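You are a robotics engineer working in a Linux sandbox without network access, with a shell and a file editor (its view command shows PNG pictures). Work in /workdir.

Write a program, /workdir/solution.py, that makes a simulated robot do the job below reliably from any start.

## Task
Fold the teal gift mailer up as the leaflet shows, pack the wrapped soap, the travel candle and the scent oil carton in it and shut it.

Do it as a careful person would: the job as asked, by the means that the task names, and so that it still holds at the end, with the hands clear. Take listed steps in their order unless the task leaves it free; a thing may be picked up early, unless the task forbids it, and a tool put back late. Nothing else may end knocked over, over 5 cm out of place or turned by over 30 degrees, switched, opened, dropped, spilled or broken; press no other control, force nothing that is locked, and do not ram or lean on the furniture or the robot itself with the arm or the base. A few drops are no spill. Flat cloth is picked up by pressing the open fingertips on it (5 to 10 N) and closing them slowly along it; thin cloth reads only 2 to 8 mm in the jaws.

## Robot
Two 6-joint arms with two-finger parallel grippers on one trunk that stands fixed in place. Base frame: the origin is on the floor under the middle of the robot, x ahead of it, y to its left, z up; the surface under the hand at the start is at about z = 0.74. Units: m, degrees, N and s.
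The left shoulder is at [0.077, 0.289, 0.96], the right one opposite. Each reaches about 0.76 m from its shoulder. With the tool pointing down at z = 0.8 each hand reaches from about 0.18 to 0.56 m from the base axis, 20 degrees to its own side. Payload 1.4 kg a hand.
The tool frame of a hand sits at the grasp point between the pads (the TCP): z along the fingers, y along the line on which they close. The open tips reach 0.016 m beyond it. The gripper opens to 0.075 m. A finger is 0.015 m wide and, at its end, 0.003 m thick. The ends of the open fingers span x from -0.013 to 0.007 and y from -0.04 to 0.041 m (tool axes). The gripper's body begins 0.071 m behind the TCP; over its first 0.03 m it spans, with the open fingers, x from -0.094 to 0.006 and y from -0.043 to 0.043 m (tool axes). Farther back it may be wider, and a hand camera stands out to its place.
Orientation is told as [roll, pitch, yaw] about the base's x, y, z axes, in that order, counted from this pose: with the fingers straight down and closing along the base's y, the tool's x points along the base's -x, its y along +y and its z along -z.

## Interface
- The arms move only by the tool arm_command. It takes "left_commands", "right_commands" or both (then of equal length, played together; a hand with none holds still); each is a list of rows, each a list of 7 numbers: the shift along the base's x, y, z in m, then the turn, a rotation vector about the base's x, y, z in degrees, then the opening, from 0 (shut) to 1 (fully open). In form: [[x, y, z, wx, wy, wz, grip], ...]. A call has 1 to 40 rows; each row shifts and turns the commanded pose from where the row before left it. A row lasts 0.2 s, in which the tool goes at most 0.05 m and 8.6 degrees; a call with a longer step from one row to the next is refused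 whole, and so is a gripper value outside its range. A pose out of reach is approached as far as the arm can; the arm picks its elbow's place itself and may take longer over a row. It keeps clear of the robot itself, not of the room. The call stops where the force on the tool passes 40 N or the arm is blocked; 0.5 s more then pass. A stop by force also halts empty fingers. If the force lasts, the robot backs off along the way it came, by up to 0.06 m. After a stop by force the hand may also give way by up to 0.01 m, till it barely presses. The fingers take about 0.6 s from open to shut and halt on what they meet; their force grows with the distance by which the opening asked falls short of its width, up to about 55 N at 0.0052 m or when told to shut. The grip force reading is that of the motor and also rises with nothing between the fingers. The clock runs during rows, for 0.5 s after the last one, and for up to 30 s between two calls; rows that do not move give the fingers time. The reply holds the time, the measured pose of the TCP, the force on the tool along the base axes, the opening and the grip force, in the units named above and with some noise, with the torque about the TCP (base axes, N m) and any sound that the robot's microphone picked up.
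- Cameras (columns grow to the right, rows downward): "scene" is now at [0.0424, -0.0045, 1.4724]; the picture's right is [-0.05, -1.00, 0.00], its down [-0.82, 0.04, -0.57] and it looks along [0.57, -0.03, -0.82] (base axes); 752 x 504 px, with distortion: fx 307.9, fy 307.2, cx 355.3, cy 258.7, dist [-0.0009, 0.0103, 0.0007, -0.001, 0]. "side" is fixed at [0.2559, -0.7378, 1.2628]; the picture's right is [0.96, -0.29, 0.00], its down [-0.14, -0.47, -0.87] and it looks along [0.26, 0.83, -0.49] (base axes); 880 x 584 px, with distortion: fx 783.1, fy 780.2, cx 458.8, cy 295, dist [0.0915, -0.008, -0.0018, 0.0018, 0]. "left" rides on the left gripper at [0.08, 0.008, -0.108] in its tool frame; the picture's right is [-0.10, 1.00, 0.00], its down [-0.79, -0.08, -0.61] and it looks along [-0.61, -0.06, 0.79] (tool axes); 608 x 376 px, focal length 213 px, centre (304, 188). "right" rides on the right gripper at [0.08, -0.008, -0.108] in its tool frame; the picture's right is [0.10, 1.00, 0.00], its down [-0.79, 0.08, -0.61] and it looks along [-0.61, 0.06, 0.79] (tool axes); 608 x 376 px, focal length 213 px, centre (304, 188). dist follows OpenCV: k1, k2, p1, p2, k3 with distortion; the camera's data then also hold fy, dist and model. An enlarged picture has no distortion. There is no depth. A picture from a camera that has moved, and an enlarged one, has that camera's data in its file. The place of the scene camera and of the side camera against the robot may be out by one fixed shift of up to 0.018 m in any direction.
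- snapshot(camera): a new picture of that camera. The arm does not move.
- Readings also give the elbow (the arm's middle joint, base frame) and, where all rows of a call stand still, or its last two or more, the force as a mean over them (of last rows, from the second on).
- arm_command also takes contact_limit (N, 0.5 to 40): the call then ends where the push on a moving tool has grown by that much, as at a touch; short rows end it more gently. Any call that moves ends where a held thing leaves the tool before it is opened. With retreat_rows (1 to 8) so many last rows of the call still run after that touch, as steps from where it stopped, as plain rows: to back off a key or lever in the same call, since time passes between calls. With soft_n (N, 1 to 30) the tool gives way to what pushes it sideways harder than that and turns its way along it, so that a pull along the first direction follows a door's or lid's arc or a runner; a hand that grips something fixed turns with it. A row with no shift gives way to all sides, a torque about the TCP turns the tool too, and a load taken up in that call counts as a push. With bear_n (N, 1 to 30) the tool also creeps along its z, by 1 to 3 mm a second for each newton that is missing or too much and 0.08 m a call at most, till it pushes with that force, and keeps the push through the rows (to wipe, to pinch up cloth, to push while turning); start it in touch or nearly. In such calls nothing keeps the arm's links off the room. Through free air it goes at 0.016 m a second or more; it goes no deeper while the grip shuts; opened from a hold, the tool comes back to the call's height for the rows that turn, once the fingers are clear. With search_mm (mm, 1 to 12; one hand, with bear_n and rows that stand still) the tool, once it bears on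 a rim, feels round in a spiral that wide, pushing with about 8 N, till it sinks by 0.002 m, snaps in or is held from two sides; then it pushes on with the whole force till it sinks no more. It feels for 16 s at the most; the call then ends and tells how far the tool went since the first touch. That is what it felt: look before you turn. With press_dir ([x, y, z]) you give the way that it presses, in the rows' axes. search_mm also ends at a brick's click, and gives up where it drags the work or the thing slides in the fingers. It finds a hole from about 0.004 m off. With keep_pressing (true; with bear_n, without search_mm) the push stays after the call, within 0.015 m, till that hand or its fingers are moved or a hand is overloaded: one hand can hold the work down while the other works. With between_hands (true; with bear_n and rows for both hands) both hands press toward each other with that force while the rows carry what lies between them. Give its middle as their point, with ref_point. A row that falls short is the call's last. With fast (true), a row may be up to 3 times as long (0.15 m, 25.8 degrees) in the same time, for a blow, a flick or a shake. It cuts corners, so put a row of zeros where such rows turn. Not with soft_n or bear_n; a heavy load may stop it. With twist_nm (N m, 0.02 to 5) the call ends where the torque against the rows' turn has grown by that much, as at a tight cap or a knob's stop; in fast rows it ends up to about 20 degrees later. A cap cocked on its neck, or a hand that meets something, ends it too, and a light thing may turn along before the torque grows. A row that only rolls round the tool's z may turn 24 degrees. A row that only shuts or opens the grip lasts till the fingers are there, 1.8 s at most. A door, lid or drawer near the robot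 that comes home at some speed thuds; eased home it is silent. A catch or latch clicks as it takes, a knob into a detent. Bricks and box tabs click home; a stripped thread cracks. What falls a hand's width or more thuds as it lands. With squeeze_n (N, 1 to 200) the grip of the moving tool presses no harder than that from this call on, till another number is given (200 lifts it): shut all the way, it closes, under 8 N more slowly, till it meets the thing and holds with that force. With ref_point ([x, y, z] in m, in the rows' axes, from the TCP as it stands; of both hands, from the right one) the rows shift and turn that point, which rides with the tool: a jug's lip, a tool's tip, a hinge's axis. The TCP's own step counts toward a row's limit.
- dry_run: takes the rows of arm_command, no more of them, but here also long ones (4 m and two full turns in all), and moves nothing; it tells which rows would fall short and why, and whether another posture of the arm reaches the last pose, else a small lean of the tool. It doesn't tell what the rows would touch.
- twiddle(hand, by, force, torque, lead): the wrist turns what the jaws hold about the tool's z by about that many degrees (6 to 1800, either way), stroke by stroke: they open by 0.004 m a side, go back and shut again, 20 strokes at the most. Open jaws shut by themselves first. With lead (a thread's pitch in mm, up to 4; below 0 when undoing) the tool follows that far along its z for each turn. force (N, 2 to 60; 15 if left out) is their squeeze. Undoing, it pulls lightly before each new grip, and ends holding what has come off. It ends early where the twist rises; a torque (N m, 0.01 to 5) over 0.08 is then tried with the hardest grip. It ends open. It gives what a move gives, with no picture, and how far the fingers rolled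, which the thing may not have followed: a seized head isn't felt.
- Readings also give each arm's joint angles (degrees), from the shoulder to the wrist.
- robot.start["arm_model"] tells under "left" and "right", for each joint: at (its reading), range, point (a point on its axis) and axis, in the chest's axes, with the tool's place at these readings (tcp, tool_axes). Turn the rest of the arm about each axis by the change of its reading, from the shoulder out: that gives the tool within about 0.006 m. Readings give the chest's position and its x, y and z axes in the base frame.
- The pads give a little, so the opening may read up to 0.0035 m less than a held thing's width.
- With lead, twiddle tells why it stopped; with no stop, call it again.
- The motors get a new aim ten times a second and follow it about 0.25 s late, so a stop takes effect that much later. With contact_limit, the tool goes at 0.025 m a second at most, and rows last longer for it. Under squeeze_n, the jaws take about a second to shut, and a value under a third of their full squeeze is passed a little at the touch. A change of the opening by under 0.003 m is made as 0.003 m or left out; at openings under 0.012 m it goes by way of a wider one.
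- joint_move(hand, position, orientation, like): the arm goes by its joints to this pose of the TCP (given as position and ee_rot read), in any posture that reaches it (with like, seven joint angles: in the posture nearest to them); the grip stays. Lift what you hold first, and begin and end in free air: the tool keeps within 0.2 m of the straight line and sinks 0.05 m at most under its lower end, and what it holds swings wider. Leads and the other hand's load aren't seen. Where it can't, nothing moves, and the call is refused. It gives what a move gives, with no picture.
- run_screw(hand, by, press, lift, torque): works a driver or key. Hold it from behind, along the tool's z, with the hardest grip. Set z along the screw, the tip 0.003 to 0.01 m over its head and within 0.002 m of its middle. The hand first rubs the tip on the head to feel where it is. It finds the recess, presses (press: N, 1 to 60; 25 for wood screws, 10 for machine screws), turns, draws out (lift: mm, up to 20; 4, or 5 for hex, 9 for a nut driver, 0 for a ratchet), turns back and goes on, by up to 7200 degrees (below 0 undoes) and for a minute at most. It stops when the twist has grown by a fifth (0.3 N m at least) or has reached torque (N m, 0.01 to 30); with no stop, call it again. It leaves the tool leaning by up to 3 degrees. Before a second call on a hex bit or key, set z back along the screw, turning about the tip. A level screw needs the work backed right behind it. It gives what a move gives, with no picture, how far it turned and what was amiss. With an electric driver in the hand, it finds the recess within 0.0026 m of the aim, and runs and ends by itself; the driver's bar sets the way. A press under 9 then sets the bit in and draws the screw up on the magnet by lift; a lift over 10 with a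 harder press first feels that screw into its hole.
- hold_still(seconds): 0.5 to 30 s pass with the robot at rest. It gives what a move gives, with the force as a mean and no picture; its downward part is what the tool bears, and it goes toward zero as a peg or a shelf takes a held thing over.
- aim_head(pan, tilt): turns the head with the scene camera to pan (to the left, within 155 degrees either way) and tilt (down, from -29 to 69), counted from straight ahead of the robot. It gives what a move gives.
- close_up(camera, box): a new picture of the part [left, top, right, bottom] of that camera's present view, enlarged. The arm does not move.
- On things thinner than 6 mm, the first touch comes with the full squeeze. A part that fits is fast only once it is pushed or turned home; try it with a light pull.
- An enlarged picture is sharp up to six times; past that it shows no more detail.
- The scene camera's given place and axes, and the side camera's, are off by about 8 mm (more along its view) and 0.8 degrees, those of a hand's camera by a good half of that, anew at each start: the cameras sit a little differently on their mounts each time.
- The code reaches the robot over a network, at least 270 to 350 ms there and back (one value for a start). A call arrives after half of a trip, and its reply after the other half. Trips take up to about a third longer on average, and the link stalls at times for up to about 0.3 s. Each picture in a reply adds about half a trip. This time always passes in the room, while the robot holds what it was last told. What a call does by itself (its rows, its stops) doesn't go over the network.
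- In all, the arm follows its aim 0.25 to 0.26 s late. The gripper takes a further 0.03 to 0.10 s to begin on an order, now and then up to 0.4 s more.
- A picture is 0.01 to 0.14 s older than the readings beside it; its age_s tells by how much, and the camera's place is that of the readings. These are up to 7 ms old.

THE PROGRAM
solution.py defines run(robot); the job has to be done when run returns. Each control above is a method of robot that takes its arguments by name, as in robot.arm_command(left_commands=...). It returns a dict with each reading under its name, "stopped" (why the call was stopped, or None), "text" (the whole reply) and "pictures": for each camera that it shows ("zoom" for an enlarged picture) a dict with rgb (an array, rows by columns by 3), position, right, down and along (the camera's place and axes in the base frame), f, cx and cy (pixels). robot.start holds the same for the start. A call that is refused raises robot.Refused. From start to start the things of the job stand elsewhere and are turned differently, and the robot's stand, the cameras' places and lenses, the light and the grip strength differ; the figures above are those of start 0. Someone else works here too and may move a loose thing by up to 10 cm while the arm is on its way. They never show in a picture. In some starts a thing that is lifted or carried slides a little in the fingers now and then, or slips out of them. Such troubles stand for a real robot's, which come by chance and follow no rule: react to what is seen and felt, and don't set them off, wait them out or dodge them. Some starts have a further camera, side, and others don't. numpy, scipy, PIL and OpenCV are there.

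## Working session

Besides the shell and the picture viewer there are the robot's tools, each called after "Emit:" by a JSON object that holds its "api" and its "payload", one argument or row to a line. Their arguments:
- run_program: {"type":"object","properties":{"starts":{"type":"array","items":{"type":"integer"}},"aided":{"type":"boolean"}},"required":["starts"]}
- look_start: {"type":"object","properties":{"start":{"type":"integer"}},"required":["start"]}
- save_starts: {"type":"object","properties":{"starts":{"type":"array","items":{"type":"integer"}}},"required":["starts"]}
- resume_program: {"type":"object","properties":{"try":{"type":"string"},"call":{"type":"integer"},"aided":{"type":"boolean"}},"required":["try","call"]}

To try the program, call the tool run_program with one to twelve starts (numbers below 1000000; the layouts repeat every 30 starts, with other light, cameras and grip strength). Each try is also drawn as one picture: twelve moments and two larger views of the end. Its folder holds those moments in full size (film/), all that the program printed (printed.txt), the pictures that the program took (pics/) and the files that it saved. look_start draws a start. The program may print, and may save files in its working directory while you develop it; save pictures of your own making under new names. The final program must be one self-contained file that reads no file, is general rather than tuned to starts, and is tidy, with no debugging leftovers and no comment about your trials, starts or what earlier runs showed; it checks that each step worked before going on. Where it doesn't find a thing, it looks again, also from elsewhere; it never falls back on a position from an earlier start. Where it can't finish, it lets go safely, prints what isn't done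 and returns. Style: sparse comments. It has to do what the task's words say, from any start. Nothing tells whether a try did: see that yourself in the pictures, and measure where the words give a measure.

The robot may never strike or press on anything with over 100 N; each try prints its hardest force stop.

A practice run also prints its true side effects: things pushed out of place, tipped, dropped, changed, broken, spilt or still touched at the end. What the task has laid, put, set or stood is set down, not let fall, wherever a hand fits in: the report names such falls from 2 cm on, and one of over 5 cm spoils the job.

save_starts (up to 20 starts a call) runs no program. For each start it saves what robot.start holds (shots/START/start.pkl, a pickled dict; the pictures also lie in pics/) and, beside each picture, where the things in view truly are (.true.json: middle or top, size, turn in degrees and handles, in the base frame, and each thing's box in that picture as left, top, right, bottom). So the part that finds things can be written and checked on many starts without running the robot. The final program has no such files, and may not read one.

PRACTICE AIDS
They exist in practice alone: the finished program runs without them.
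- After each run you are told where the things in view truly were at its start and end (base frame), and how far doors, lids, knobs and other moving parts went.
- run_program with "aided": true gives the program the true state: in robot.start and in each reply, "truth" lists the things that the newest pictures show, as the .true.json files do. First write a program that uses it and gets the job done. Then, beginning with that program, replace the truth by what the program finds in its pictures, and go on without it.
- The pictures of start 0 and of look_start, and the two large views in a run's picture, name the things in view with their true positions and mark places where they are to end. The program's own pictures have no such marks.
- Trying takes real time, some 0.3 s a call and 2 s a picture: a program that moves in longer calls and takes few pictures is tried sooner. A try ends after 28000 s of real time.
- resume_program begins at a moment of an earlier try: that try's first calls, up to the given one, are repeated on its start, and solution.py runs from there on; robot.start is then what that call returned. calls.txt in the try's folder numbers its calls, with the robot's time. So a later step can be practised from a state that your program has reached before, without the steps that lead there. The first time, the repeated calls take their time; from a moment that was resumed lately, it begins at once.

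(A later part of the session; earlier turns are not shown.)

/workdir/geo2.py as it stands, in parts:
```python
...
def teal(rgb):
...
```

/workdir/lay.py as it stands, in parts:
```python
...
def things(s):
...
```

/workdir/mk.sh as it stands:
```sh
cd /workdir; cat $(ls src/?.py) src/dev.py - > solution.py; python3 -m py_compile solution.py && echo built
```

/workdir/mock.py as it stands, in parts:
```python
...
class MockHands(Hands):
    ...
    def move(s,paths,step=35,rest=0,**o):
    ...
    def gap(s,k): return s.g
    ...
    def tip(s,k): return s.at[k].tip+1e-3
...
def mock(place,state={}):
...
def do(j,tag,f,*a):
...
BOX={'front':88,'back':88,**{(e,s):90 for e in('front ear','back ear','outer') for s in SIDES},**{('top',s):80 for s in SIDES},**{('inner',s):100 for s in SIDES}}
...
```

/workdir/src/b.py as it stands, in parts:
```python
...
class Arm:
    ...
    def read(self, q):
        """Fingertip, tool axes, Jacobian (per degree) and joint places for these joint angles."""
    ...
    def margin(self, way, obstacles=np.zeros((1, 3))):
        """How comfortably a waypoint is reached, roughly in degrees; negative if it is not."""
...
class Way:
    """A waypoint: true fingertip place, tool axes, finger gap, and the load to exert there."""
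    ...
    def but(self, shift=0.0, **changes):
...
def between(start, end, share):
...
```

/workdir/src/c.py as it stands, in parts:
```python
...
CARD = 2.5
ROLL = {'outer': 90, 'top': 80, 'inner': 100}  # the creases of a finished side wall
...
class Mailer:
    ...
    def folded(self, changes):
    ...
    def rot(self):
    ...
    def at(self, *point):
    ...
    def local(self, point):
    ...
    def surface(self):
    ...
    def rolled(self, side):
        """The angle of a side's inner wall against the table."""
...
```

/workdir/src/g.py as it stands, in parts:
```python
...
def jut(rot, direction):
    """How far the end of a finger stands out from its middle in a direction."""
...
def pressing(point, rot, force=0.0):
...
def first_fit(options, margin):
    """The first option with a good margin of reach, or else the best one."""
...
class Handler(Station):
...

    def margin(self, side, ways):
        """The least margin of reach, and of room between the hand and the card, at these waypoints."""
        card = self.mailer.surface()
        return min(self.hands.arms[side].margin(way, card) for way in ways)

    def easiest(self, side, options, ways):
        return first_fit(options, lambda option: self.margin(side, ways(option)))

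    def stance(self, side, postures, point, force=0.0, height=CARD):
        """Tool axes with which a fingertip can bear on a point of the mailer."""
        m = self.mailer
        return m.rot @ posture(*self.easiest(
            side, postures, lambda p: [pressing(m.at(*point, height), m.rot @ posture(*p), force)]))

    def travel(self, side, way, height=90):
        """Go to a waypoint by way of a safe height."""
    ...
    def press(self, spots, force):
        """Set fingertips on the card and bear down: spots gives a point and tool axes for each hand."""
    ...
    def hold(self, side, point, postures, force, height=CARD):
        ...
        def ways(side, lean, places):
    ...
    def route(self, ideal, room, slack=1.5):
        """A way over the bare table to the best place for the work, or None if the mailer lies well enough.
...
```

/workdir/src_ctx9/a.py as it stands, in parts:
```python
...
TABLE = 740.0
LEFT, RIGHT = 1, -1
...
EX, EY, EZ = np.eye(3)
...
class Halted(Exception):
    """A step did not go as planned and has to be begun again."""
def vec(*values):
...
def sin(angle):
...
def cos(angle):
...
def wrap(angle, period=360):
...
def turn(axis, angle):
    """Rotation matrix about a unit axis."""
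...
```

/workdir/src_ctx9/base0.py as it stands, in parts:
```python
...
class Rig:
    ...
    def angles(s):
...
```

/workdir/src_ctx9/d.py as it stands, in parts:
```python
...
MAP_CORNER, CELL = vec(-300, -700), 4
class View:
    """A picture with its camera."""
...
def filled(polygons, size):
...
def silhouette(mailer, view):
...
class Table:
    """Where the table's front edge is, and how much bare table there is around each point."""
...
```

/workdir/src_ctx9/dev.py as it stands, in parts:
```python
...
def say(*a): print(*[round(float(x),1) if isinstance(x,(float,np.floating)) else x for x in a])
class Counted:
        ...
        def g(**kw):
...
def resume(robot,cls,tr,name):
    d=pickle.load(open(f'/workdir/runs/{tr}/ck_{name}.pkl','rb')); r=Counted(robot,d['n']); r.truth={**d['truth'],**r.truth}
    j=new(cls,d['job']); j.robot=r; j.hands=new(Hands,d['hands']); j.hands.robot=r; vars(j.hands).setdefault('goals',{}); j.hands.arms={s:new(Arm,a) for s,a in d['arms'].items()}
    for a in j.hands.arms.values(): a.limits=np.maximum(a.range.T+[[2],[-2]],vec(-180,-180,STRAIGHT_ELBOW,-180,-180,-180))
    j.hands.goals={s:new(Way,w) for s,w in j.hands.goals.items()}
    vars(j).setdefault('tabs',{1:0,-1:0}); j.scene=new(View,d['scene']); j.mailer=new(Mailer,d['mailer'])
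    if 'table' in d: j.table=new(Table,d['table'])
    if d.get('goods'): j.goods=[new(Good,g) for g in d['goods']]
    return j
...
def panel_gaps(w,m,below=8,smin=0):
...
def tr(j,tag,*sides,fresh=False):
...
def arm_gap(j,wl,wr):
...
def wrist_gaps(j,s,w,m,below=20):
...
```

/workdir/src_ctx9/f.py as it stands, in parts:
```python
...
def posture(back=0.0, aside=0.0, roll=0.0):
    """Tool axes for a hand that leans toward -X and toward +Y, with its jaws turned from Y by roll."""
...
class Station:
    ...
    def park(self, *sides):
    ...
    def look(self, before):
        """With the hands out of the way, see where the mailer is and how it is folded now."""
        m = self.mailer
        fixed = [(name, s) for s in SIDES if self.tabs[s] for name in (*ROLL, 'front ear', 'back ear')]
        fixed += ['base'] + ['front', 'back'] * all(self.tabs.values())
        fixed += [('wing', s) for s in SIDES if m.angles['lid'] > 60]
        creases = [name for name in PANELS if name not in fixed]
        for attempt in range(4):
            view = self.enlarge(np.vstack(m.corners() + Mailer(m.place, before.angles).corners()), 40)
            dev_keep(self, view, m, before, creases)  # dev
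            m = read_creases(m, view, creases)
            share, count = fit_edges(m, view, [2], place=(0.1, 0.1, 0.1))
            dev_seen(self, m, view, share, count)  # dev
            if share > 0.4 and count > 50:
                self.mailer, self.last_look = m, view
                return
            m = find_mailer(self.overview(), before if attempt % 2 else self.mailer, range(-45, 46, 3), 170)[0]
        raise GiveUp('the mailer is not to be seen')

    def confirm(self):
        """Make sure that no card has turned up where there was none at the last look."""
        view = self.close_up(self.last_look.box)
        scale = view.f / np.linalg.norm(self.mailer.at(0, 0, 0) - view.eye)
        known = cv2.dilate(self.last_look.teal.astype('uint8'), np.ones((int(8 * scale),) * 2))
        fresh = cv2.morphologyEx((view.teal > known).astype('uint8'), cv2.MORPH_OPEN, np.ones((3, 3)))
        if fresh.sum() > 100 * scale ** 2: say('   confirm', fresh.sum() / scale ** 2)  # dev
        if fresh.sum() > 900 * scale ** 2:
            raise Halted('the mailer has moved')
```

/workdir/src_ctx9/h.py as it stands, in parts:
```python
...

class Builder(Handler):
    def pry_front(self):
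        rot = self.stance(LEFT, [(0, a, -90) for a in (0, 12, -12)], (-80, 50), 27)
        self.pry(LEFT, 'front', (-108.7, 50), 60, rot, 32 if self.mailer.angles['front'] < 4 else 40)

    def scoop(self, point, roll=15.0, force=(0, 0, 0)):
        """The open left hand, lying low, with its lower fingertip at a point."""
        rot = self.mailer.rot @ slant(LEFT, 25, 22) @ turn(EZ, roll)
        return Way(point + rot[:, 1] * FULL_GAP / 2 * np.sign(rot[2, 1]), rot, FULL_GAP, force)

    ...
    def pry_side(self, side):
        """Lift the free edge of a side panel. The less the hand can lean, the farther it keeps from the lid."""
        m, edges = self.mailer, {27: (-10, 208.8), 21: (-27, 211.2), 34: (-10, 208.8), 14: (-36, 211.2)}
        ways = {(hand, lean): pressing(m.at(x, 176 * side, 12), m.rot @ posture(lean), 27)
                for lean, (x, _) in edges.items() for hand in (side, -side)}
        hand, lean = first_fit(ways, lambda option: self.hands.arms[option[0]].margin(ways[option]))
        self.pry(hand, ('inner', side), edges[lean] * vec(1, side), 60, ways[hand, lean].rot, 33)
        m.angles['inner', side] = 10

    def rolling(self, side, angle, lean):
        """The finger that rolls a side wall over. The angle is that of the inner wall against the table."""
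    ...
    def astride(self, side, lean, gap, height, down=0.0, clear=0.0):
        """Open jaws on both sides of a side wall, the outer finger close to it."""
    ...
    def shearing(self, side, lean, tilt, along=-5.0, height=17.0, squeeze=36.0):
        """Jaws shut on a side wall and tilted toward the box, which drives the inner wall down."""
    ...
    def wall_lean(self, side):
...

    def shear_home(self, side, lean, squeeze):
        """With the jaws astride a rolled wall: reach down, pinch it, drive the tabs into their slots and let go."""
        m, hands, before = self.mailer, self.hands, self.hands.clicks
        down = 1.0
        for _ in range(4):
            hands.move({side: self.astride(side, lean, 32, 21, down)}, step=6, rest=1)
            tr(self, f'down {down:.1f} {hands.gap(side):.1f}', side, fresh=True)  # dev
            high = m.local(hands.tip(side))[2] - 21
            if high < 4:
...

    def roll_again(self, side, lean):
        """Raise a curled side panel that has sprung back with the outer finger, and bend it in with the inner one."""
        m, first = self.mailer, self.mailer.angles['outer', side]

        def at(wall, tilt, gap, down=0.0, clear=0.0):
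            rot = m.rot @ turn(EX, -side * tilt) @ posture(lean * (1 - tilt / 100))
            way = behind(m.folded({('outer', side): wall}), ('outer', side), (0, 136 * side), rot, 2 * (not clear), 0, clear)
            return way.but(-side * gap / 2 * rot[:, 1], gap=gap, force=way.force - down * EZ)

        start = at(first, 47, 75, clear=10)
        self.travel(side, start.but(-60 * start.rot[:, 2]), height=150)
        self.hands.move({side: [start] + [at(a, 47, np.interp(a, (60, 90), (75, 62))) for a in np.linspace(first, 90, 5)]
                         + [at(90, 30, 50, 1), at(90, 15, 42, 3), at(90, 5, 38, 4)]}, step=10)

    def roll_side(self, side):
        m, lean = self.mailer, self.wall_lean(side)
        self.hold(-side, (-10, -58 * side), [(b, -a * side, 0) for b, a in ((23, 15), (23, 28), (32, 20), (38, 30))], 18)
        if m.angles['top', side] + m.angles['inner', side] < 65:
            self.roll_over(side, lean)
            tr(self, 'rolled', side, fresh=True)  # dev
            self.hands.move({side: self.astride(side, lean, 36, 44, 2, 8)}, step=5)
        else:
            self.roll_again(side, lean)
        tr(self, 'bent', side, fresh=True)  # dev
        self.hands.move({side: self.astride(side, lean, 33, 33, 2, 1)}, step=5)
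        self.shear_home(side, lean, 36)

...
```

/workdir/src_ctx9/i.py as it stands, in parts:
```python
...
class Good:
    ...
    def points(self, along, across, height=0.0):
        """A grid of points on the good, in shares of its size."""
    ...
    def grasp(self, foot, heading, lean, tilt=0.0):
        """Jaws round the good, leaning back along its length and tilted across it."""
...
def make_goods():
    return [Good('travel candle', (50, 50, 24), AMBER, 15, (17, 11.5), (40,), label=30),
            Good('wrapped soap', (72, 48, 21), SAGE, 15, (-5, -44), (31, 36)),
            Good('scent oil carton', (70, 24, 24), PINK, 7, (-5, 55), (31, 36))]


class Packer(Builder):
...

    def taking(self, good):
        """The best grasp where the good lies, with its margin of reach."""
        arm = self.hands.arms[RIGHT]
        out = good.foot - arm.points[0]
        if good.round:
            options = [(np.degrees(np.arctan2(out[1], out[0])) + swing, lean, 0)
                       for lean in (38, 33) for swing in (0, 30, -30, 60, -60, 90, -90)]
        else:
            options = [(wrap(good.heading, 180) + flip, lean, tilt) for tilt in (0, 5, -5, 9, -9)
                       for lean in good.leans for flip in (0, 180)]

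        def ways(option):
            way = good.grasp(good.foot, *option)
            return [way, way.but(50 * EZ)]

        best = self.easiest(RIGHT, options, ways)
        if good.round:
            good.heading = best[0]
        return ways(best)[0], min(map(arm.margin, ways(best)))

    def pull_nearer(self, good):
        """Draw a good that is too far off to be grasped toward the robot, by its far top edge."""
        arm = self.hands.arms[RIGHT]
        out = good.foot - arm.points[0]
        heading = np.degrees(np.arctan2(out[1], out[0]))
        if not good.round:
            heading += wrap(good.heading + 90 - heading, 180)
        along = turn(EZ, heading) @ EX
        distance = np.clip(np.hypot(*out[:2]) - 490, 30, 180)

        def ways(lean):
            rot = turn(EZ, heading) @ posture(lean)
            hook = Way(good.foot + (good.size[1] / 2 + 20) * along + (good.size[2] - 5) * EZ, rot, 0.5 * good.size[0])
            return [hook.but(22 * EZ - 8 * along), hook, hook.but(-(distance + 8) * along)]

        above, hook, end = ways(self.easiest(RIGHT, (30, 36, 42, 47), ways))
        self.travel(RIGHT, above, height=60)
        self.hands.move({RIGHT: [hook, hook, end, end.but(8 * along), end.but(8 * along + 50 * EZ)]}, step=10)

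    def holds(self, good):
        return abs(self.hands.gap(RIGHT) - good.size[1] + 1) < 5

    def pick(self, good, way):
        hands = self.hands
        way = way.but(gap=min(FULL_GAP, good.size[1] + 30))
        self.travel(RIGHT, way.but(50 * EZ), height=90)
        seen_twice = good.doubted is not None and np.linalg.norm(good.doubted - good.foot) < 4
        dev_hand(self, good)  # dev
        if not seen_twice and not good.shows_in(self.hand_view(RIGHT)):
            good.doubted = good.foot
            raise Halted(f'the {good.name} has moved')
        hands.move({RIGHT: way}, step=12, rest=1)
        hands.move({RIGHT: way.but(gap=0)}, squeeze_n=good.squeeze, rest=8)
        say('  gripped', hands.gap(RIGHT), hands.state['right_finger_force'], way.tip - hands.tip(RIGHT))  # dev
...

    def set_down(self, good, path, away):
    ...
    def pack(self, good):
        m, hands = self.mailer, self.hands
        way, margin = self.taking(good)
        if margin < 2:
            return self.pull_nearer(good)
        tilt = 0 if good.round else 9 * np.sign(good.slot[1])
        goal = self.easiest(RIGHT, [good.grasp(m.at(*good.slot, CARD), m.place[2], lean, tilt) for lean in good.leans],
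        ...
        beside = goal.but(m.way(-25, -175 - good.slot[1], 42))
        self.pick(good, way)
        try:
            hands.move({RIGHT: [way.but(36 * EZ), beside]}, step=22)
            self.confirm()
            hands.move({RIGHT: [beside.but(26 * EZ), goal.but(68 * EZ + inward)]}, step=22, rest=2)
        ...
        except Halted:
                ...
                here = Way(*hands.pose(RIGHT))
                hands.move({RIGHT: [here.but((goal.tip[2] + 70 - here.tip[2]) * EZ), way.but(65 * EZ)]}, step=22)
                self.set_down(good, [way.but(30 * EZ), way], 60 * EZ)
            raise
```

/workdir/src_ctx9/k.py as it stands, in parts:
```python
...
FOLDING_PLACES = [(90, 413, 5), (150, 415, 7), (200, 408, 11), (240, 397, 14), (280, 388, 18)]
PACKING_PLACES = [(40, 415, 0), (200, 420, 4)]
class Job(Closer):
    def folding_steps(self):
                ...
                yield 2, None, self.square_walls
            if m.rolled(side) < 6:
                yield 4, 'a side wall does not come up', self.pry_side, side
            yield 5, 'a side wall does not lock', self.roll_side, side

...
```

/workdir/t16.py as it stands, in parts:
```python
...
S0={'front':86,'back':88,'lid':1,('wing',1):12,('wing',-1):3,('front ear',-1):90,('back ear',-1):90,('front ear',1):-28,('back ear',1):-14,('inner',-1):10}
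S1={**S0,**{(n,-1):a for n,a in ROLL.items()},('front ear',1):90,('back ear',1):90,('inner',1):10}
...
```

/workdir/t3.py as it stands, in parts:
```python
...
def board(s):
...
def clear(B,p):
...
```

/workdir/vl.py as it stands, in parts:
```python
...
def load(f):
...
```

```bash
cd /workdir && cat > t16b.py <<'E'
from mock import *
exec(open('t16.py').read().split('for side')[0].split('import off,itertools')[1])
for side,S,places,opts in ((RIGHT,S0,((413,90,5),(408,200,11),(398,220,11),(400,260,18)),((-15,60,0,28,-90),(-15,60,8,28,-90),(-15,58,23,15,0))),(LEFT,S1,((413,90,5),(420,120,3)),((-15,55,23,15,0),(-15,52,23,15,0),(-15,45,0,27,-90)))):
  for x,y,b,a,r in opts:
    for p in places:
        j=mock(p,S); m=j.mailer; h=-side; lean=j.wall_lean(side); O=[j.rolling(side,a_,lean) for a_ in (130,195)]+[j.astride(side,lean,32,21)]
        w=pressing(m.at(x,y*h,CARD),m.rot@posture(b,a*h,r*h),18); g=panel_gaps(w,m,10,5); g.pop('base',None)
        print(side,(x,y,b,a,r),p,round(j.margin(h,[w])),round(j.hands.arms[h].margin(w)),g,wrist_gaps(j,h,w,m,30),[arm_gap(j,*((w,o) if side<0 else (o,w))) for o in O[1:]])
E
python3 t16b.py
```

```text
-1 (-15, 60, 0, 28, -90) (413, 90, 5) 7 51 {} {'wlid': 3, 'wtuck': -19, 'wLwi': 9} ['68(1.0,3.0)/85/57', '49(3.9,3.0)/60/48']
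-1 (-15, 60, 0, 28, -90) (408, 200, 11) 7 38 {} {'wlid': -5, 'wtuck': -14, 'wLwi': 4} ['52(1.0,3.0)/84/57', '44(1.0,3.0)/59/48']
-1 (-15, 60, 0, 28, -90) (398, 220, 11) 7 33 {} {'wlid': -7, 'wtuck': -12, 'wLwi': 3} ['48(1.0,3.0)/84/57', '40(1.0,3.0)/59/48']
-1 (-15, 60, 0, 28, -90) (400, 260, 18) 7 33 {} {'wlid': -7, 'wtuck': -12, 'wLwi': 3} ['56(1.0,3.0)/82/56', '47(1.0,3.0)/58/48']
-1 (-15, 60, 8, 28, -90) (413, 90, 5) 4 42 {} {'wlid': 23, 'wtuck': 5, 'wLwi': 28} ['66(3.9,3.0)/85/56', '42(3.9,3.0)/60/46']
-1 (-15, 60, 8, 28, -90) (408, 200, 11) 4 36 {} {'wlid': 15, 'wtuck': 3, 'wLwi': 21} ['62(1.0,3.0)/84/55', '53(1.0,3.0)/59/46']
-1 (-15, 60, 8, 28, -90) (398, 220, 11) 4 34 {} {'wlid': 12, 'wtuck': 4, 'wLwi': 20} ['56(1.0,3.0)/84/55', '47(1.0,3.0)/59/46']
-1 (-15, 60, 8, 28, -90) (400, 260, 18) 4 33 {} {'wlid': 12, 'wtuck': 4, 'wLwi': 20} ['59(1.0,3.0)/82/55', '50(1.0,3.0)/57/46']
-1 (-15, 58, 23, 15, 0) (413, 90, 5) 1 13 {'front': (9.5, 65), 'Lwi': (2.3, 81)} {'wtuck': 17} ['56(3.9,3.0)/87/83', '34(3.9,3.0)/71/71']
-1 (-15, 58, 23, 15, 0) (408, 200, 11) 1 8 {'front': (9.5, 65), 'Lwi': (2.3, 81)} {'wtuck': 15} ['68(3.9,3.0)/88/83', '46(3.9,3.0)/69/71']
-1 (-15, 58, 23, 15, 0) (398, 220, 11) 1 3 {'front': (9.5, 65), 'Lwi': (2.3, 81)} {'wtuck': 15} ['63(1.0,3.0)/85/83', '48(3.9,3.0)/66/71']
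-1 (-15, 58, 23, 15, 0) (400, 260, 18) 1 2 {'front': (9.5, 65), 'Lwi': (2.3, 81)} {'wtuck': 15} ['63(1.0,3.0)/88/82', '53(1.0,3.0)/68/71']
1 (-15, 55, 23, 15, 0) (413, 90, 5) 3 23 {'front': (9.5, 65), 'Rfrea': (0.0, 59), 'Rou': (0.0, 65), 'Rto': (0.0, 55), 'Rin': (0.0, 55), 'Rwi': (8.5, 81)} {'wtuck': 13} ['53(3.9,3.0)/65/80', '33(3.9,3.0)/67/68']
1 (-15, 55, 23, 15, 0) (420, 120, 3) 3 25 {'front': (9.5, 65), 'Rfrea': (0.0, 59), 'Rou': (0.0, 65), 'Rto': (0.0, 55), 'Rin': (0.0, 55), 'Rwi': (8.5, 81)} {'wtuck': 16} ['55(3.9,3.0)/61/80', '35(3.9,3.0)/63/68']
1 (-15, 52, 23, 15, 0) (413, 90, 5) 2 23 {'front': (9.5, 65), 'Rfrea': (0.5, 64), 'Rou': (1.3, 70), 'Rto': (0.0, 59), 'Rin': (0.0, 59), 'Rwi': (8.7, 81)} {'wtuck': 13} ['50(3.9,3.0)/62/77', '30(3.9,3.0)/64/65']
1 (-15, 52, 23, 15, 0) (420, 120, 3) 2 25 {'front': (9.5, 65), 'Rfrea': (0.5, 64), 'Rou': (1.3, 70), 'Rto': (0.0, 59), 'Rin': (0.0, 59), 'Rwi': (8.7, 81)} {'wtuck': 16} ['52(3.9,3.0)/58/77', '31(3.9,3.0)/60/65']
1 (-15, 45, 0, 27, -90) (413, 90, 5) 4 53 {'Rfrea': (8.0, 64), 'Rou': (9.6, 70), 'Rto': (3.1, 64), 'Rin': (3.3, 64)} {'wlid': 12, 'wtuck': -25, 'wRwi': 6} ['61(3.9,3.0)/59/40', '40(3.9,3.0)/43/31']
1 (-15, 45, 0, 27, -90) (420, 120, 3) 4 50 {'Rfrea': (8.0, 64), 'Rou': (9.6, 70), 'Rto': (3.1, 64), 'Rin': (3.3, 64)} {'wlid': 15, 'wtuck': -21, 'wRwi': 8} ['60(3.9,3.0)/54/40', '39(3.9,3.0)/43/31']
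```

```bash
cd /workdir && cat > t16b.py <<'E'
from mock import *
exec(open('t16.py').read().split('for side')[0].split('import off,itertools')[1])
for side,S,places,opts in ((RIGHT,S0,((413,90,5),(408,200,11),(398,220,11),(400,260,18),(388,280,18)),((23,15),(23,28),(19,15),(19,22),(15,15),(15,22),(32,20),(38,30))),):
  for b,a in opts:
    out=[]
    for p in places:
        j=mock(p,S); m=j.mailer; h=-side; lean=j.wall_lean(side); O=[j.astride(side,lean,32,21)]
        x=75*np.tan(np.radians(b))-47
        w=pressing(m.at(x,57*h,CARD),m.rot@posture(b,a*h),18); g=panel_gaps(w,m,12,5); g.pop('base',None)
        out.append(round(j.hands.arms[h].margin(w)))
    print((round(x),b,a),out,g,wrist_gaps(j,h,w,m,30),[arm_gap(j,*((w,o) if side<0 else (o,w))) for o in O])
E
python3 t16b.py
```

```text
(-15, 23, 15) [13, 8, 3, 2, -3] {'front': (9.4, 65), 'Lfrea': (11.6, 64), 'Lwi': (2.7, 81)} {'wlid': 30, 'wtuck': 15} ['46(1.0,3.0)/65/70']
(-15, 23, 28) [13, 8, 5, 1, -3] {'front': (9.4, 70), 'lid': (12.0, 70), 'Lfrea': (9.4, 70), 'Lwi': (0.0, 81)} {'wLwi': 28} ['72(1.0,3.0)/99/90']
(-21, 19, 15) [17, 11, 7, 5, 0] {'front': (8.1, 60), 'Lfrea': (9.7, 60), 'Lwi': (1.6, 80)} {'wlid': 22, 'wtuck': 8, 'wLwi': 29} ['43(1.0,3.0)/64/71']
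(-21, 19, 22) [16, 11, 7, 5, 0] {'front': (7.9, 65), 'lid': (11.4, 70), 'Lfrea': (10.5, 70), 'Lwi': (0.5, 80)} {'wlid': 15, 'wtuck': 21, 'wLwi': 26} ['58(1.0,3.0)/89/81']
(-27, 15, 15) [21, 16, 11, 9, 5] {'front': (6.4, 54), 'lid': (11.2, 81), 'Lfrea': (7.5, 60), 'Lwi': (0.6, 81)} {'wlid': 14, 'wtuck': 1, 'wLwi': 22} ['41(1.0,3.0)/65/71']
(-27, 15, 22) [20, 15, 11, 8, 4] {'front': (6.4, 55), 'lid': (10.8, 69), 'Lfrea': (9.7, 49), 'Lwi': (0.0, 81)} {'wlid': 12, 'wtuck': 17, 'wLwi': 19} ['58(1.0,3.0)/90/82']
(0, 32, 20) [6, 0, -3, -6, -10] {'Lfrea': (11.6, 81), 'Lwi': (1.4, 80)} {} ['61(1.0,3.0)/80/75']
(12, 38, 30) [5, 0, -3, -6, -10] {'lid': (11.7, 70), 'Lwi': (0.0, 69)} {} ['78(1.0,3.0)/89/87']
```

```bash
cd /workdir && cat > ed.py <<'E'
def sub(f,a,b,n=1):
    s=open('/workdir/src/'+f).read(); assert s.count(a)>=1,(f,a); open('/workdir/src/'+f,'w').write(s.replace(a,b) if n==0 else s.replace(a,b,n))
def cut(f,a,b,new):
    s=open('/workdir/src/'+f).read(); i=s.index(a); k=s.index(b,i) if b else len(s); open('/workdir/src/'+f,'w').write(s[:i]+new+s[k:])
E
python3 - <<'E'
from ed import *
cut('g.py','    def margin(self, side, ways):','    def stance(','''    def easiest(self, side, options, ways):
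        return first_fit(options, lambda option: min(map(self.hands.arms[side].margin, ways(option))))

''')
# ---- side walls
cut('h.py','    def shear_home(','    def roll_again(','''    def hold_base(self, side):
        """Bear on the base, with the hand leaning between the front wall and the lid."""
        m = self.mailer
        spots = [(m.at(75 * sin(back) / cos(back) - 46, 56 * side, CARD), m.rot @ posture(back, aside * side))
                 for back, aside in ((23, 15), (19, 17), (15, 20), (32, 20))]
        self.press({side: self.easiest(side, spots, lambda spot: [pressing(*spot, 18)])}, 18)

    def shear_home(self, side, lean, squeeze):
        """With the jaws astride a rolled wall: reach down, pinch it, drive the tabs into their slots and let go."""
        m, hands, others = self.mailer, self.hands, self.hands.clicks - self.tabs[side]
        down, self.untouched = 1.0, False
        for _ in range(4):
            hands.move({side: self.astride(side, lean, 32, 21, down)}, step=6, rest=1)
            tr(self, f'down {down:.1f} {hands.gap(side):.1f}', side, fresh=True)  # dev
            high = m.local(hands.tip(side))[2] - 21
            if high < 4:
                break
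            down += 0.25 * high
        try:
            hands.move({side: [self.astride(side, lean, gap, 21, 1) for gap in (28, 24, 20, 16)]}, step=6)
            hands.move({side: self.astride(side, lean, 9, 21, 1).but(gap=0)}, squeeze_n=squeeze, rest=5)
            along, _, height = m.local(hands.tip(side))
            tr(self, f'pinched {hands.gap(side):.1f}', side, fresh=True)  # dev
            if not 6 < hands.gap(side) < 14:
                raise Halted('the side wall is not in the jaws')
            m.angles.update(locked(side))
            if hands.tip(-side)[2] < TABLE + 50:
                self.park(-side)
            for tilt in (0, 9, 14, 18, 22):
                hands.move({side: self.shearing(side, lean, tilt, along, height, squeeze)}, step=5, rest=1)
                tr(self, f'tilt {tilt} {hands.gap(side):.1f}', side, fresh=True)  # dev
                if hands.clicks - others >= 2:
                    break
        finally:
            self.tabs[side] = hands.clicks - others
        if not self.tabs[side]:
            # A wall that has not locked springs against the jaws, and would take the box up with them.
            tilt = 0
            hands.move({side: self.shearing(side, lean, 0, along, height).but(force=-3 * EZ)}, step=5)
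            self.hold_base(-side)
        loose = self.shearing(side, lean, tilt, along, height, 0).but(force=-2 * EZ)
        hands.move({side: [loose.but(gap=gap) for gap in (0, 14 + tilt, 18 + tilt)] + [
            self.astride(side, lean, *step) for step in ((36, 30, 0, 6), (44, 60, 0, 12), (60, 125, 0, 15))]},
            step=12, squeeze_n=200)

    def roll_over(self, side, lean):
        """Get a fingertip under the pried edge and roll the side panel up and over."""
        m, hands, first = self.mailer, self.hands, self.mailer.rolled(side)
        start = self.rolling(side, first, lean).but(force=0 * EZ)
        if first < 30:
            start.tip = m.at(0, 197 * side, jut(start.rot, -EZ))
            outside = start.but(m.way(0, 22 * side, 0))
            self.travel(side, outside.but(7 * EZ))
            hands.move({side: outside.but(-6 * EZ)}, step=6, rest=1)
            say('   table', hands.tip(side)[2] - start.tip[2])  # dev
            start.tip[2] = outside.tip[2] = hands.tip(side)[2] + 1.5
            hands.move({side: [outside.but(1.5 * EZ), start]}, step=10)
            tr(self, 'under', side)  # dev
        else:
            self.travel(side, start.but(m.way(0, 25 * side * sin(first), -25 * cos(first))), height=130)
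            hands.move({side: start}, step=10)
        self.pried.discard(side)
        hands.move({side: [self.rolling(side, a, lean) for a in np.arange(195, first + 4, -7.8)[::-1]]}, step=15)
        tr(self, 'rolled', side, fresh=True)  # dev
        if m.local(hands.tip(side))[2] < 43:
            raise Halted('the side panel has not come along')

''')
cut('h.py',"        self.hold(-side, (-10, -58 * side)","            self.hands.move({side: self.astride(side, lean, 36, 44","""        self.hold_base(-side)
        if m.angles['top', side] + m.angles['inner', side] < 65:
            self.roll_over(side, lean)
""")
sub('h.py',"""        m.angles['inner', side] = 10
""","""        m.angles['inner', side] = 10
        self.pried.add(side)
""")
sub('h.py',"""class Builder(Handler):
""",'''def locked(side):
    """The creases that a finished side wall fixes."""
    return {(name, side): angle for name, angle in {**ROLL, 'front ear': 90, 'back ear': 90}.items()} | {'front': 88, 'back': 88}


class Builder(Handler):
    def __init__(self, robot):
        super().__init__(robot)
        self.pried = set()

''')
sub('k.py',"if m.rolled(side) < 6:","if m.rolled(side) < (6 if side in self.pried else 22):")
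sub('k.py',"yield 4, 'a side wall does not come up'","yield 5, 'a side wall does not come up'")
# ---- confirm, look
sub('f.py',"""        known = cv2.dilate(self.last_look.teal.astype('uint8'), np.ones((int(8 * scale),) * 2))
""","""        leaning = [self.mailer.folded({'back': self.mailer.angles['back'] + a}) for a in (-10, 0, 10)]
        known = np.max([self.last_look.teal] + [silhouette(m, view) for m in leaning], 0).astype('uint8')
        known = cv2.dilate(known, np.ones((int(8 * scale),) * 2))
""")
sub('f.py',"if share > 0.4 and count > 50:","if share > (0.3 if attempt > 1 else 0.45) and count > 50:")
sub('f.py',"range(-45, 46, 3), 170)","range(-60, 61, 3), 170)")
sub('dev.py',"vars(j).setdefault('tabs',{1:0,-1:0});","vars(j).setdefault('tabs',{1:0,-1:0}); vars(j).setdefault('pried',set());")
# ---- packing
cut('i.py','''        def ways(option):
            way = good.grasp(good.foot, *option)''','    def pull_nearer(','''        def margin(option):
            way = good.grasp(good.foot, *option)
            return min(arm.margin(way, card), arm.margin(way.but(50 * EZ), card))

        best = first_fit(options, margin)
        if good.round:
            good.heading = best[0]
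        return good.grasp(good.foot, *best), margin(best)

    def detour(self, start, end):
        """How far out to the right the hand goes between two poses, so that its camera passes the lid."""
        arm, card = self.hands.arms[RIGHT], self.mailer.surface()

        def margin(shift):
            return min(arm.margin(Way(*between((start.tip, start.rot), (end.tip, end.rot), k)).but(shift), card)
                       for k in np.linspace(0, 1, 7))

        return first_fit([self.mailer.way(0, -out, 0) for out in (0, 30, 60, 90, 120)], margin)

''')
sub('i.py','''        arm = self.hands.arms[RIGHT]
        out = good.foot - arm.points[0]
        if good.round:''','''        arm, card = self.hands.arms[RIGHT], self.mailer.surface()
        out = good.foot - arm.points[0]
        if good.round:''')
sub('i.py',"""    def pick(self, good, way):""","""    def pick(self, good, way, aside):""")
sub('i.py',"""        self.travel(RIGHT, way.but(50 * EZ), height=90)
""","""        self.travel(RIGHT, way.but(50 * EZ + aside), height=90)
        hands.move({RIGHT: way.but(50 * EZ)}, step=25, rest=1)
""")
sub('i.py',"""        self.pick(good, way)
        try:
            hands.move({RIGHT: [way.but(36 * EZ), beside]}, step=22)
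""","""        aside = self.detour(way.but(36 * EZ), beside)
        carry = [way.but(36 * EZ), way.but(36 * EZ + aside), beside.but(aside), beside]
        self.pick(good, way, aside)
        try:
            hands.move({RIGHT: carry}, step=22)
""")
sub('i.py',"""                hands.move({RIGHT: [here.but((goal.tip[2] + 70 - here.tip[2]) * EZ), way.but(65 * EZ)]}, step=22)
                self.set_down(good, [way.but(30 * EZ), way], 60 * EZ)
""","""                back = [here.but((goal.tip[2] + 70 - here.tip[2]) * EZ), beside.but(26 * EZ)]
                hands.move({RIGHT: back + carry[::-1]}, step=22)
                self.set_down(good, [way], 60 * EZ)
                hands.move({RIGHT: way.but(60 * EZ + aside, gap=hands.gaps[RIGHT])})
""")
E
cat > t17.py <<'E'
from mock import *
from lay import things
from t3 import board
import time,off
from multiprocessing import Pool
def one(s):
    st=pickle.load(open(f'shots/{s}/start.pkl','rb')); v=View(st['pictures']['scene']); T=things(s); t=T['teal gift mailer']
    p=(1e3*t['centre'][0],1e3*t['centre'][1],wrap(t['yaw']+90,180)); j=mock(p); j.table=Table(v,j.mailer)
    bare=1-filled([(board(s)[:,::-1]-MAP_CORNER[::-1])/CELL],(350,350)); j.table.room=CELL*cv2.distanceTransform(bare,cv2.DIST_L2,5)
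    r=j.route(FOLDING_PLACES,16)
    if r: j.mailer.place=r[-1].copy()
    out=f'{s} {j.mailer.place.astype(int)}'
    j.mailer.angles.update(BOX); r=j.route(PACKING_PLACES,45)
    if r: j.mailer.place=r[-1].copy()
    m=j.mailer; out+=f' {m.place.astype(int)}'; arm=j.hands.arms[RIGHT]; card=m.surface()
    for g in j.goods:
        t=T[g.name]; g.foot=vec(1e3*t['centre'][0],1e3*t['centre'][1],749); g.heading=t['yaw']
        way,mg=j.taking(g); beside=g.grasp(m.at(-30,-175,44),m.place[2],g.leans[0])
        out+=f' | {m.local(g.foot)[:2].astype(int)} {mg:.0f}'
        if mg<2: out+=' PULL'; continue
        a=j.detour(way.but(36*EZ),beside); st=way.but(36*EZ)
        pm=min(arm.margin(Way(*between((st.tip,st.rot),(beside.tip,beside.rot),k)).but(a),card) for k in np.linspace(0,1,7))
        out+=f' h{np.degrees(np.arctan2(-way.rot[1,0],-way.rot[0,0])):.0f} d{np.linalg.norm(a):.0f}/{pm:.0f}'
    return out
if __name__=='__main__':
    with Pool(2) as P:
        for r in P.imap(one,range(30)): print(r)
E
time python3 t17.py 2>&1 | tail -32
```

```text
0 [413 130   9] [412  52   0] | [ -27 -215] 28 h23 d0/25 | [  62 -206] 19 h101 d0/24 | [-110 -234] 32 h93 d0/23
1 [412  92   6] [412  36   0] | [  75 -263] 48 h10 d0/25 | [ -15 -262] 23 h95 d0/23 | [ 160 -253] 17 h87 d0/19
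2 [396 180  10] [404 108   2] | [ 123 -199] 31 h24 d0/13 | [  61 -266] 29 h-35 d0/23 | [ 172 -130] -9 PULL
3 [412 116   6] [412  36   0] | [   1 -234] 28 h16 d0/25 | [ -89 -246] 18 h103 d0/18 | [  83 -212] 22 h95 d0/24
4 [404 212  12] [420 132   2] | [  72 -283] 58 h19 d0/28 | [  53 -194] 13 h19 d0/13 | [ 100 -363] 68 h11 d0/24
5 [404 204  12] [420 116   2] | [   6 -295] 39 h18 d0/32 | [ -22 -380] 35 h-11 d0/24 | [  23 -211] 32 h-19 d0/21
6 [404 260  18] [420 196   4] | [ -56 -293] 35 h32 d0/33 | [-101 -371] 13 h-21 d0/13 | [ -23 -214] 30 h-29 d0/24
7 [412 108   6] [412  36   0] | [  74 -235] 43 h13 d0/23 | [ 142 -176] -6 PULL | [  18 -299] 32 h-51 d0/24
8 [428 140   6] [436  68   0] | [ 171 -176] 26 h19 d30/21 | [  88 -210] 8 h120 d0/8 | [ 246 -134] -23 PULL
9 [412  92   6] [412  36   0] | [ -11 -345] 25 h-2 d0/25 | [ -97 -318] 29 h78 d0/23 | [  73 -360] 36 h70 d0/24
10 [420 116   6] [412  36   0] | [ -39 -288] 19 h9 d0/21 | [ -13 -374] 35 h22 d0/24 | [ -73 -210] 7 h14 d0/7
11 [412 188  10] [420 108   2] | [   2 -215] 26 h28 d0/32 | [  91 -203] 20 h105 d0/22 | [ -80 -237] 41 h97 d0/24
12 [420 236  12] [428 156   2] | [ 143 -263] 54 h21 d0/20 | [  94 -187] 17 h41 d0/9 | [ 199 -327] 20 h33 d0/20
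13 [412  92   6] [412  36   0] | [ 148 -288] 68 h5 d0/25 | [ 234 -260] -1 PULL | [  71 -324] 11 h-74 d0/12
14 [388 228  14] [420 148   2] | [ -55 -281] 28 h28 d0/30 | [  14 -224] 13 h-44 d0/23 | [-115 -342] 25 h-52 d0/21
15 [412  92   6] [412  36   0] | [ 177 -284] 63 h6 d0/25 | [  87 -284] 19 h95 d0/19 | [ 261 -274] -9 PULL
16 [436 124   8] [420  84   2] | [-126 -266] 13 h55 d0/16 | [-158 -350] -24 PULL | [-106 -183] 3 h-16 d120/5
17 [436 172   8] [436  92   2] | [  66 -212] 26 h22 d0/19 | [ -22 -218] 33 h101 d0/24 | [ 151 -197] 15 h98 d0/12
18 [420 108   6] [420  44   0] | [ 157 -224] 48 h13 d0/17 | [  67 -227] 25 h98 d0/24 | [ 241 -211] -8 PULL
19 [412 188  10] [412 100   2] | [  25 -200] 15 h28 d0/27 | [ 114 -205] 20 h95 d0/19 | [ -60 -207] 43 h87 d0/24
20 [436 116   6] [436  44   0] | [  62 -212] 25 h17 d0/19 | [ 150 -195] 4 h112 d0/7 | [ -19 -239] 24 h99 d0/24
21 [412 172   8] [420  84   2] | [ -14 -215] 33 h25 d0/32 | [-104 -203] 38 h90 d0/24 | [  70 -214] 21 h82 d0/24
22 [412  92   6] [412  36   0] | [  33 -333] 36 h0 d0/25 | [ -29 -268] 34 h49 d0/24 | [  99 -387] 59 h41 d0/24
23 [412 140   6] [412  60   0] | [ -38 -212] 27 h25 d0/25 | [  52 -211] 20 h97 d0/24 | [-122 -225] 28 h89 d0/22
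24 [404 204  12] [420 116   2] | [  -7 -295] 35 h18 d0/32 | [ -56 -371] 31 h-26 d0/24 | [  30 -220] 19 h-34 d0/21
25 [396 212  12] [404 132   2] | [ 149 -260] 63 h19 d0/19 | [ 117 -176] 17 h27 d30/18 | [ 187 -336] 45 h19 d0/20
26 [412  92   6] [412  36   0] | [-132 -341] 15 h59 d0/10 | [-133 -431] -24 PULL | [-142 -256] -29 PULL
27 [412 188  10] [420 108   2] | [ 143 -184] 27 h24 d0/9 | [  59 -215] 14 h118 d0/14 | [ 220 -144] -17 PULL
28 [412  92   6] [412  36   0] | [ 122 -280] 61 h7 d0/25 | [  59 -344] 55 h-39 d0/24 | [ 174 -212] -7 PULL
29 [412 156   8] [412  68   0] | [ 156 -213] 44 h17 d0/15 | [ 245 -228] -6 PULL | [  71 -210] 19 h78 d0/24
real	0m10.379s
user	0m18.795s
sys	0m0.574s
```

```bash
cd /workdir && python3 - <<'E'
from ed import *
cut('i.py','    def taking(self, good):','    def detour(','''    def best_grasp(self, good, foot, options):
        """Of these headings, leans and tilts, the one that takes the good at this place, and its margin."""
        arm, card = self.hands.arms[RIGHT], self.mailer.surface()

        def margin(option):
            way = good.grasp(foot, *option)
            return min(arm.margin(way, card), arm.margin(way.but(50 * EZ), card))

        best = first_fit(options, margin)
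        return best, margin(best)

    def bearing(self, good):
        out = good.foot - self.hands.arms[RIGHT].points[0]
        return np.degrees(np.arctan2(out[1], out[0]))

    def any_heading(self, good):
        return [(self.bearing(good) + swing, lean, 0) for lean in good.leans for swing in (0, 30, -30, 60, -60, 90, -90)]

    def own_heading(self, good, leans, tilts=(0,)):
        return [(wrap(good.heading, 180) + flip, lean, tilt) for tilt in tilts for lean in leans for flip in (0, 180)]

''')
cut('i.py','    def pull_nearer(','    def holds(','''    def pull_nearer(self, good):
        """Draw a good that is too far off to be grasped toward the robot, by its far top edge."""
        heading = self.bearing(good)
        if not good.round:
            heading += wrap(good.heading + 90 - heading, 180)
        along = turn(EZ, heading) @ EX
        options = self.any_heading(good) if good.round else self.own_heading(good, good.leans)
        distance = first_fit(range(30, 160, 20), lambda d: self.best_grasp(good, good.foot - d * along, options)[1] - 3)

        def ways(lean):
            rot = turn(EZ, heading) @ posture(lean)
            hook = Way(good.foot + (good.size[1] / 2 + 21) * along + (good.size[2] - 7) * EZ, rot, 0.5 * good.size[0])
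            return [hook.but(24 * EZ - 8 * along), hook, hook.but(-(distance + 12) * along)]

        above, hook, end = ways(self.easiest(RIGHT, (30, 36, 42, 47), ways))
        say('   pull', distance, heading)  # dev
        self.travel(RIGHT, above, height=60)
        self.hands.move({RIGHT: [hook, hook, end, end.but(8 * along), end.but(8 * along + 50 * EZ)]}, step=10)

    def make_reachable(self, good):
        """Turn a good that lies awkwardly with a more upright hand, or else draw it nearer."""
        (wanted, _, _), then = self.best_grasp(good, good.foot, self.any_heading(good))
        (heading, lean, _), now = self.best_grasp(good, good.foot, self.own_heading(good, (20, 10, 0)))
        turned = good.grasp(good.foot, heading + wrap(wanted - heading, 180), lean)
        if min(then, now, self.hands.arms[RIGHT].margin(turned, self.mailer.surface())) < 3:
            return self.pull_nearer(good)
        way = good.grasp(good.foot, heading, lean)
        say('   turn', heading, wanted, lean, now, then)  # dev
        self.pick(good, way)
        self.hands.move({RIGHT: [way.but(12 * EZ), turned.but(12 * EZ)]}, step=12)
        self.set_down(good, [turned], 60 * EZ)

''')
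sub('i.py',"def pick(self, good, way, aside):","def pick(self, good, way, aside=0.0):")
cut('i.py',"        way, margin = self.taking(good)","        tilt = 0 if good.round","""        options = self.any_heading(good) if good.round else self.own_heading(good, good.leans, (0, 5, -5, 9, -9))
        grasp, margin = self.best_grasp(good, good.foot, options)
        if margin < 3:
            return self.make_reachable(good)
        way, good.heading = good.grasp(good.foot, *grasp), grasp[0]
""")
sub('i.py',"(17, 11.5), (40,), label=30","(17, 11.5), (39,), label=30")
s=open('t17.py').read()
i=s.index("        way,mg=j.taking(g)"); k=s.index("    return out")
s=s[:i]+'''        out+=f' | {m.local(g.foot)[:2].astype(int)}'; j.hands.g=g.size[1]; g.shows_in=lambda v:True; j.hand_view=lambda s:None; off.dev_hand=lambda *a:None
        for n in range(4):
            said=[]; off.say=lambda *a:said.append(a); j.hands.log.clear()
            do(j,'pack',j.pack,g); w=min(arm.margin(x[2],card) for x in j.hands.log if m.local(x[2].tip)[1]<-100)
            p=[a for a in said if a[0].strip() in('pull','turn')]
            if not p: out+=f' ok{w:.0f}'; break
            p=p[0]
            if 'pull' in p[0]: g.foot=g.foot-p[1]*(turn(EZ,p[2])@EX); out+=f' pull{p[1]}/{w:.0f}'
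            else: out+=f' turn{wrap(p[2]-p[1],180):.0f},{p[3]}/{w:.0f}'; g.heading=p[2]
'''+s[k:]
open('t17.py','w').write(s)
E
time python3 t17.py 2>&1 | tail -32 | grep -v "^[0-9]* \[[^]]*\] \[[^]]*\]\( | \[[^]]*\] ok[0-9]*\)\{3\}$"
```

```text
2 [396 180  10] [404 108   2] | [ 123 -199] ok21 | [  61 -266] ok21 | [ 172 -130] pull150/17 ok7
7 [412 108   6] [412  36   0] | [  74 -235] ok21 | [ 142 -176] pull90/21 ok9 | [  18 -299] ok21
8 [428 140   6] [436  68   0] | [ 171 -176] ok21 | [  88 -210] ok8 | [ 246 -134] pull150/-2 ok14
13 [412  92   6] [412  36   0] | [ 148 -288] ok21 | [ 234 -260] pull50/10 ok9 | [  71 -324] ok11
15 [412  92   6] [412  36   0] | [ 177 -284] ok21 | [  87 -284] ok19 | [ 261 -274] pull110/20 ok16
16 [436 124   8] [420  84   2] | [-126 -266] ok12 | [-158 -350] pull30/21 pull30/21 pull30/14 pull150/-14 | [-106 -183] turn58,20/8 ok12
18 [420 108   6] [420  44   0] | [ 157 -224] ok21 | [  67 -227] ok21 | [ 241 -211] pull90/20 ok8
20 [436 116   6] [436  44   0] | [  62 -212] ok21 | [ 150 -195] ok-0 | [ -19 -239] ok21
26 [412  92   6] [412  36   0] | [-132 -341] ok14 | [-133 -431] turn-58,0/4 ok8 | [-142 -256] pull30/21 pull30/21 pull30/15 pull30/6
27 [412 188  10] [420 108   2] | [ 143 -184] ok21 | [  59 -215] ok11 | [ 220 -144] pull130/14 ok5
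28 [412  92   6] [412  36   0] | [ 122 -280] ok21 | [  59 -344] ok21 | [ 174 -212] pull70/21 ok12
29 [412 156   8] [412  68   0] | [ 156 -213] ok21 | [ 245 -228] pull90/11 ok17 | [  71 -210] ok19
real	0m15.877s
user	0m29.856s
sys	0m0.579s
```

```bash
cd /workdir && cat > t18.py <<'E'
from mock import *
from lay import things
import off
for s,p,n in ((16,(420,84,2),1),(26,(412,36,0),2),(20,(436,44,0),1),(8,(436,68,0),2)):
    T=things(s); j=mock(p,BOX); m=j.mailer; g=j.goods[n]; t=T[g.name]; g.foot=vec(1e3*t['centre'][0],1e3*t['centre'][1],749); g.heading=t['yaw']; arm=j.hands.arms[RIGHT]; card=m.surface()
    print(s,g.foot,g.heading,'bearing',j.bearing(g))
    if s in (16,26):
        for lean in (-10,0,10,20,31): print(lean,[(h,round(j.best_grasp(g,g.foot,[(h,lean,0)])[1])) for h in (round(wrap(g.heading,180)),round(wrap(g.heading,180)+180),-120,-90,-60,-30,0,30,60,90,120)])
    else:
        j.hands.g=g.size[1]; g.shows_in=lambda v:True; j.hand_view=lambda s:None; off.dev_hand=lambda *a:None
        do(j,'pack',j.pack,g)
        for x in j.hands.log: print('  ',m.local(x[2].tip),round(arm.margin(x[2])),round(arm.margin(x[2],card)),panel_gaps(x[2],m,10,60))
E
python3 t18.py
```

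```text
16 [ 274. -272.  749.] -13.0 bearing 7.4314079711725025
-10 [(-13, 15), (167, -26), (-120, 6), (-90, 26), (-60, 34), (-30, 19), (0, 14), (30, 19), (60, 34), (90, 31), (120, 20)]
0 [(-13, 2), (167, -32), (-120, -2), (-90, 25), (-60, 28), (-30, 8), (0, 1), (30, 8), (60, 28), (90, 27), (120, 14)]
10 [(-13, -9), (167, -37), (-120, -9), (-90, 20), (-60, 22), (-30, -2), (0, -10), (30, -2), (60, 22), (90, 25), (120, 5)]
20 [(-13, -18), (167, -43), (-120, -16), (-90, 11), (-60, 17), (-30, -10), (0, -20), (30, -10), (60, 17), (90, 25), (120, -3)]
31 [(-13, -25), (167, -49), (-120, -24), (-90, 0), (-60, 13), (-30, -17), (0, -28), (30, -17), (60, 13), (90, 16), (120, -12)]
26 [ 270. -220.  749.] -3.0 bearing 20.839700156493045
-10 [(-3, 12), (177, -24), (-120, -9), (-90, 23), (-60, 32), (-30, 17), (0, 12), (30, 17), (60, 32), (90, 32), (120, 18)]
0 [(-3, -1), (177, -29), (-120, -15), (-90, 15), (-60, 26), (-30, 6), (0, -1), (30, 6), (60, 26), (90, 31), (120, 23)]
10 [(-3, -12), (177, -35), (-120, -21), (-90, 7), (-60, 20), (-30, -4), (0, -12), (30, -4), (60, 20), (90, 27), (120, 19)]
20 [(-3, -22), (177, -41), (-120, -28), (-90, -2), (-60, 15), (-30, -12), (0, -22), (30, -12), (60, 15), (90, 24), (120, 10)]
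31 [(-3, -29), (177, -47), (-120, -35), (-90, -10), (-60, 11), (-30, -19), (0, -30), (30, -19), (60, 11), (90, 23), (120, -1)]
20 [ 586. -151.  749.] 107.0 bearing 15.80860394515831
   [-186. -484.  180.] 21 21 {}
   [ 150.6 -196.9   90. ] 0 0 {}
   [ 150.6 -196.9   70.1] 4 4 {}
   [ 150.6 -196.9   70.1] 4 4 {}
   [ 150.6 -196.9   20.1] 12 12 {}
   [ 150.6 -196.9   20.1] 12 12 {}
   [ 150.6 -196.9   56.1] 7 7 {}
   [ 150.6 -196.9   56.1] 7 7 {}
   [ -32.  -175.    55.6] 38 24 {}
   [ -32.  -175.    55.6] 38 24 {}
   [ -32.  -175.    81.6] 38 27 {}
   [-12.  -36.8  81.6] 47 14 {}
   [-12.  -36.8  45.6] 48 13 {}
   [ -7.  -44.   41.6] 51 11 {}
   [ -7.  -44.   13.6] 51 6 {'front': (8.0, 65)}
   [ -7.  -44.   13.6] 49 6 {'front': (8.0, 65)}
   [ -7.  -44.   13.6] 51 6 {'front': (5.9, 69), 'Rto': (8.7, 60)}
   [ -7.  -44.   38.6] 51 11 {}
   [-22.  -44.   93.6] 43 19 {}
8 [682. -66. 749.] -71.0 bearing 20.611555566555275
   [-186. -508.  180.] 21 21 {}
   [ 269.6 -125.9   60. ] 0 0 {}
   [ 269.6 -125.9   50. ] 0 0 {}
   [ 277.2 -123.3   26. ] -2 -2 {}
   [ 277.2 -123.3   26. ] -2 -2 {}
   [ 124. -176.   26.] 67 16 {}
   [ 131.6 -173.4   26. ] 69 16 {}
   [ 131.6 -173.4   76. ] 71 16 {}
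```

```bash
cd /workdir && python3 - <<'E'
from ed import *
sub('i.py',"(20, 10, 0)","(20, 8, -4, -12)")
sub('i.py',"(30, 36, 42, 47)","(30, 36, 42, 47, 51)")
E
python3 t17.py 2>&1 | grep "^\(16\|26\|8\) "; sh mk.sh </dev/null; python3 -m pyflakes solution.py | head
```

```text
8 [428 140   6] [436  68   0] | [ 171 -176] ok21 | [  88 -210] ok8 | [ 246 -134] pull150/8 ok14
16 [436 124   8] [420  84   2] | [-126 -266] ok12 | [-158 -350] turn80,-4/7 ok17 | [-106 -183] turn58,20/8 ok12
26 [412  92   6] [412  36   0] | [-132 -341] ok14 | [-133 -431] turn-58,-4/9 ok8 | [-142 -256] turn84,-12/15 ok19
built
python3.13: No module named pyflakes
```

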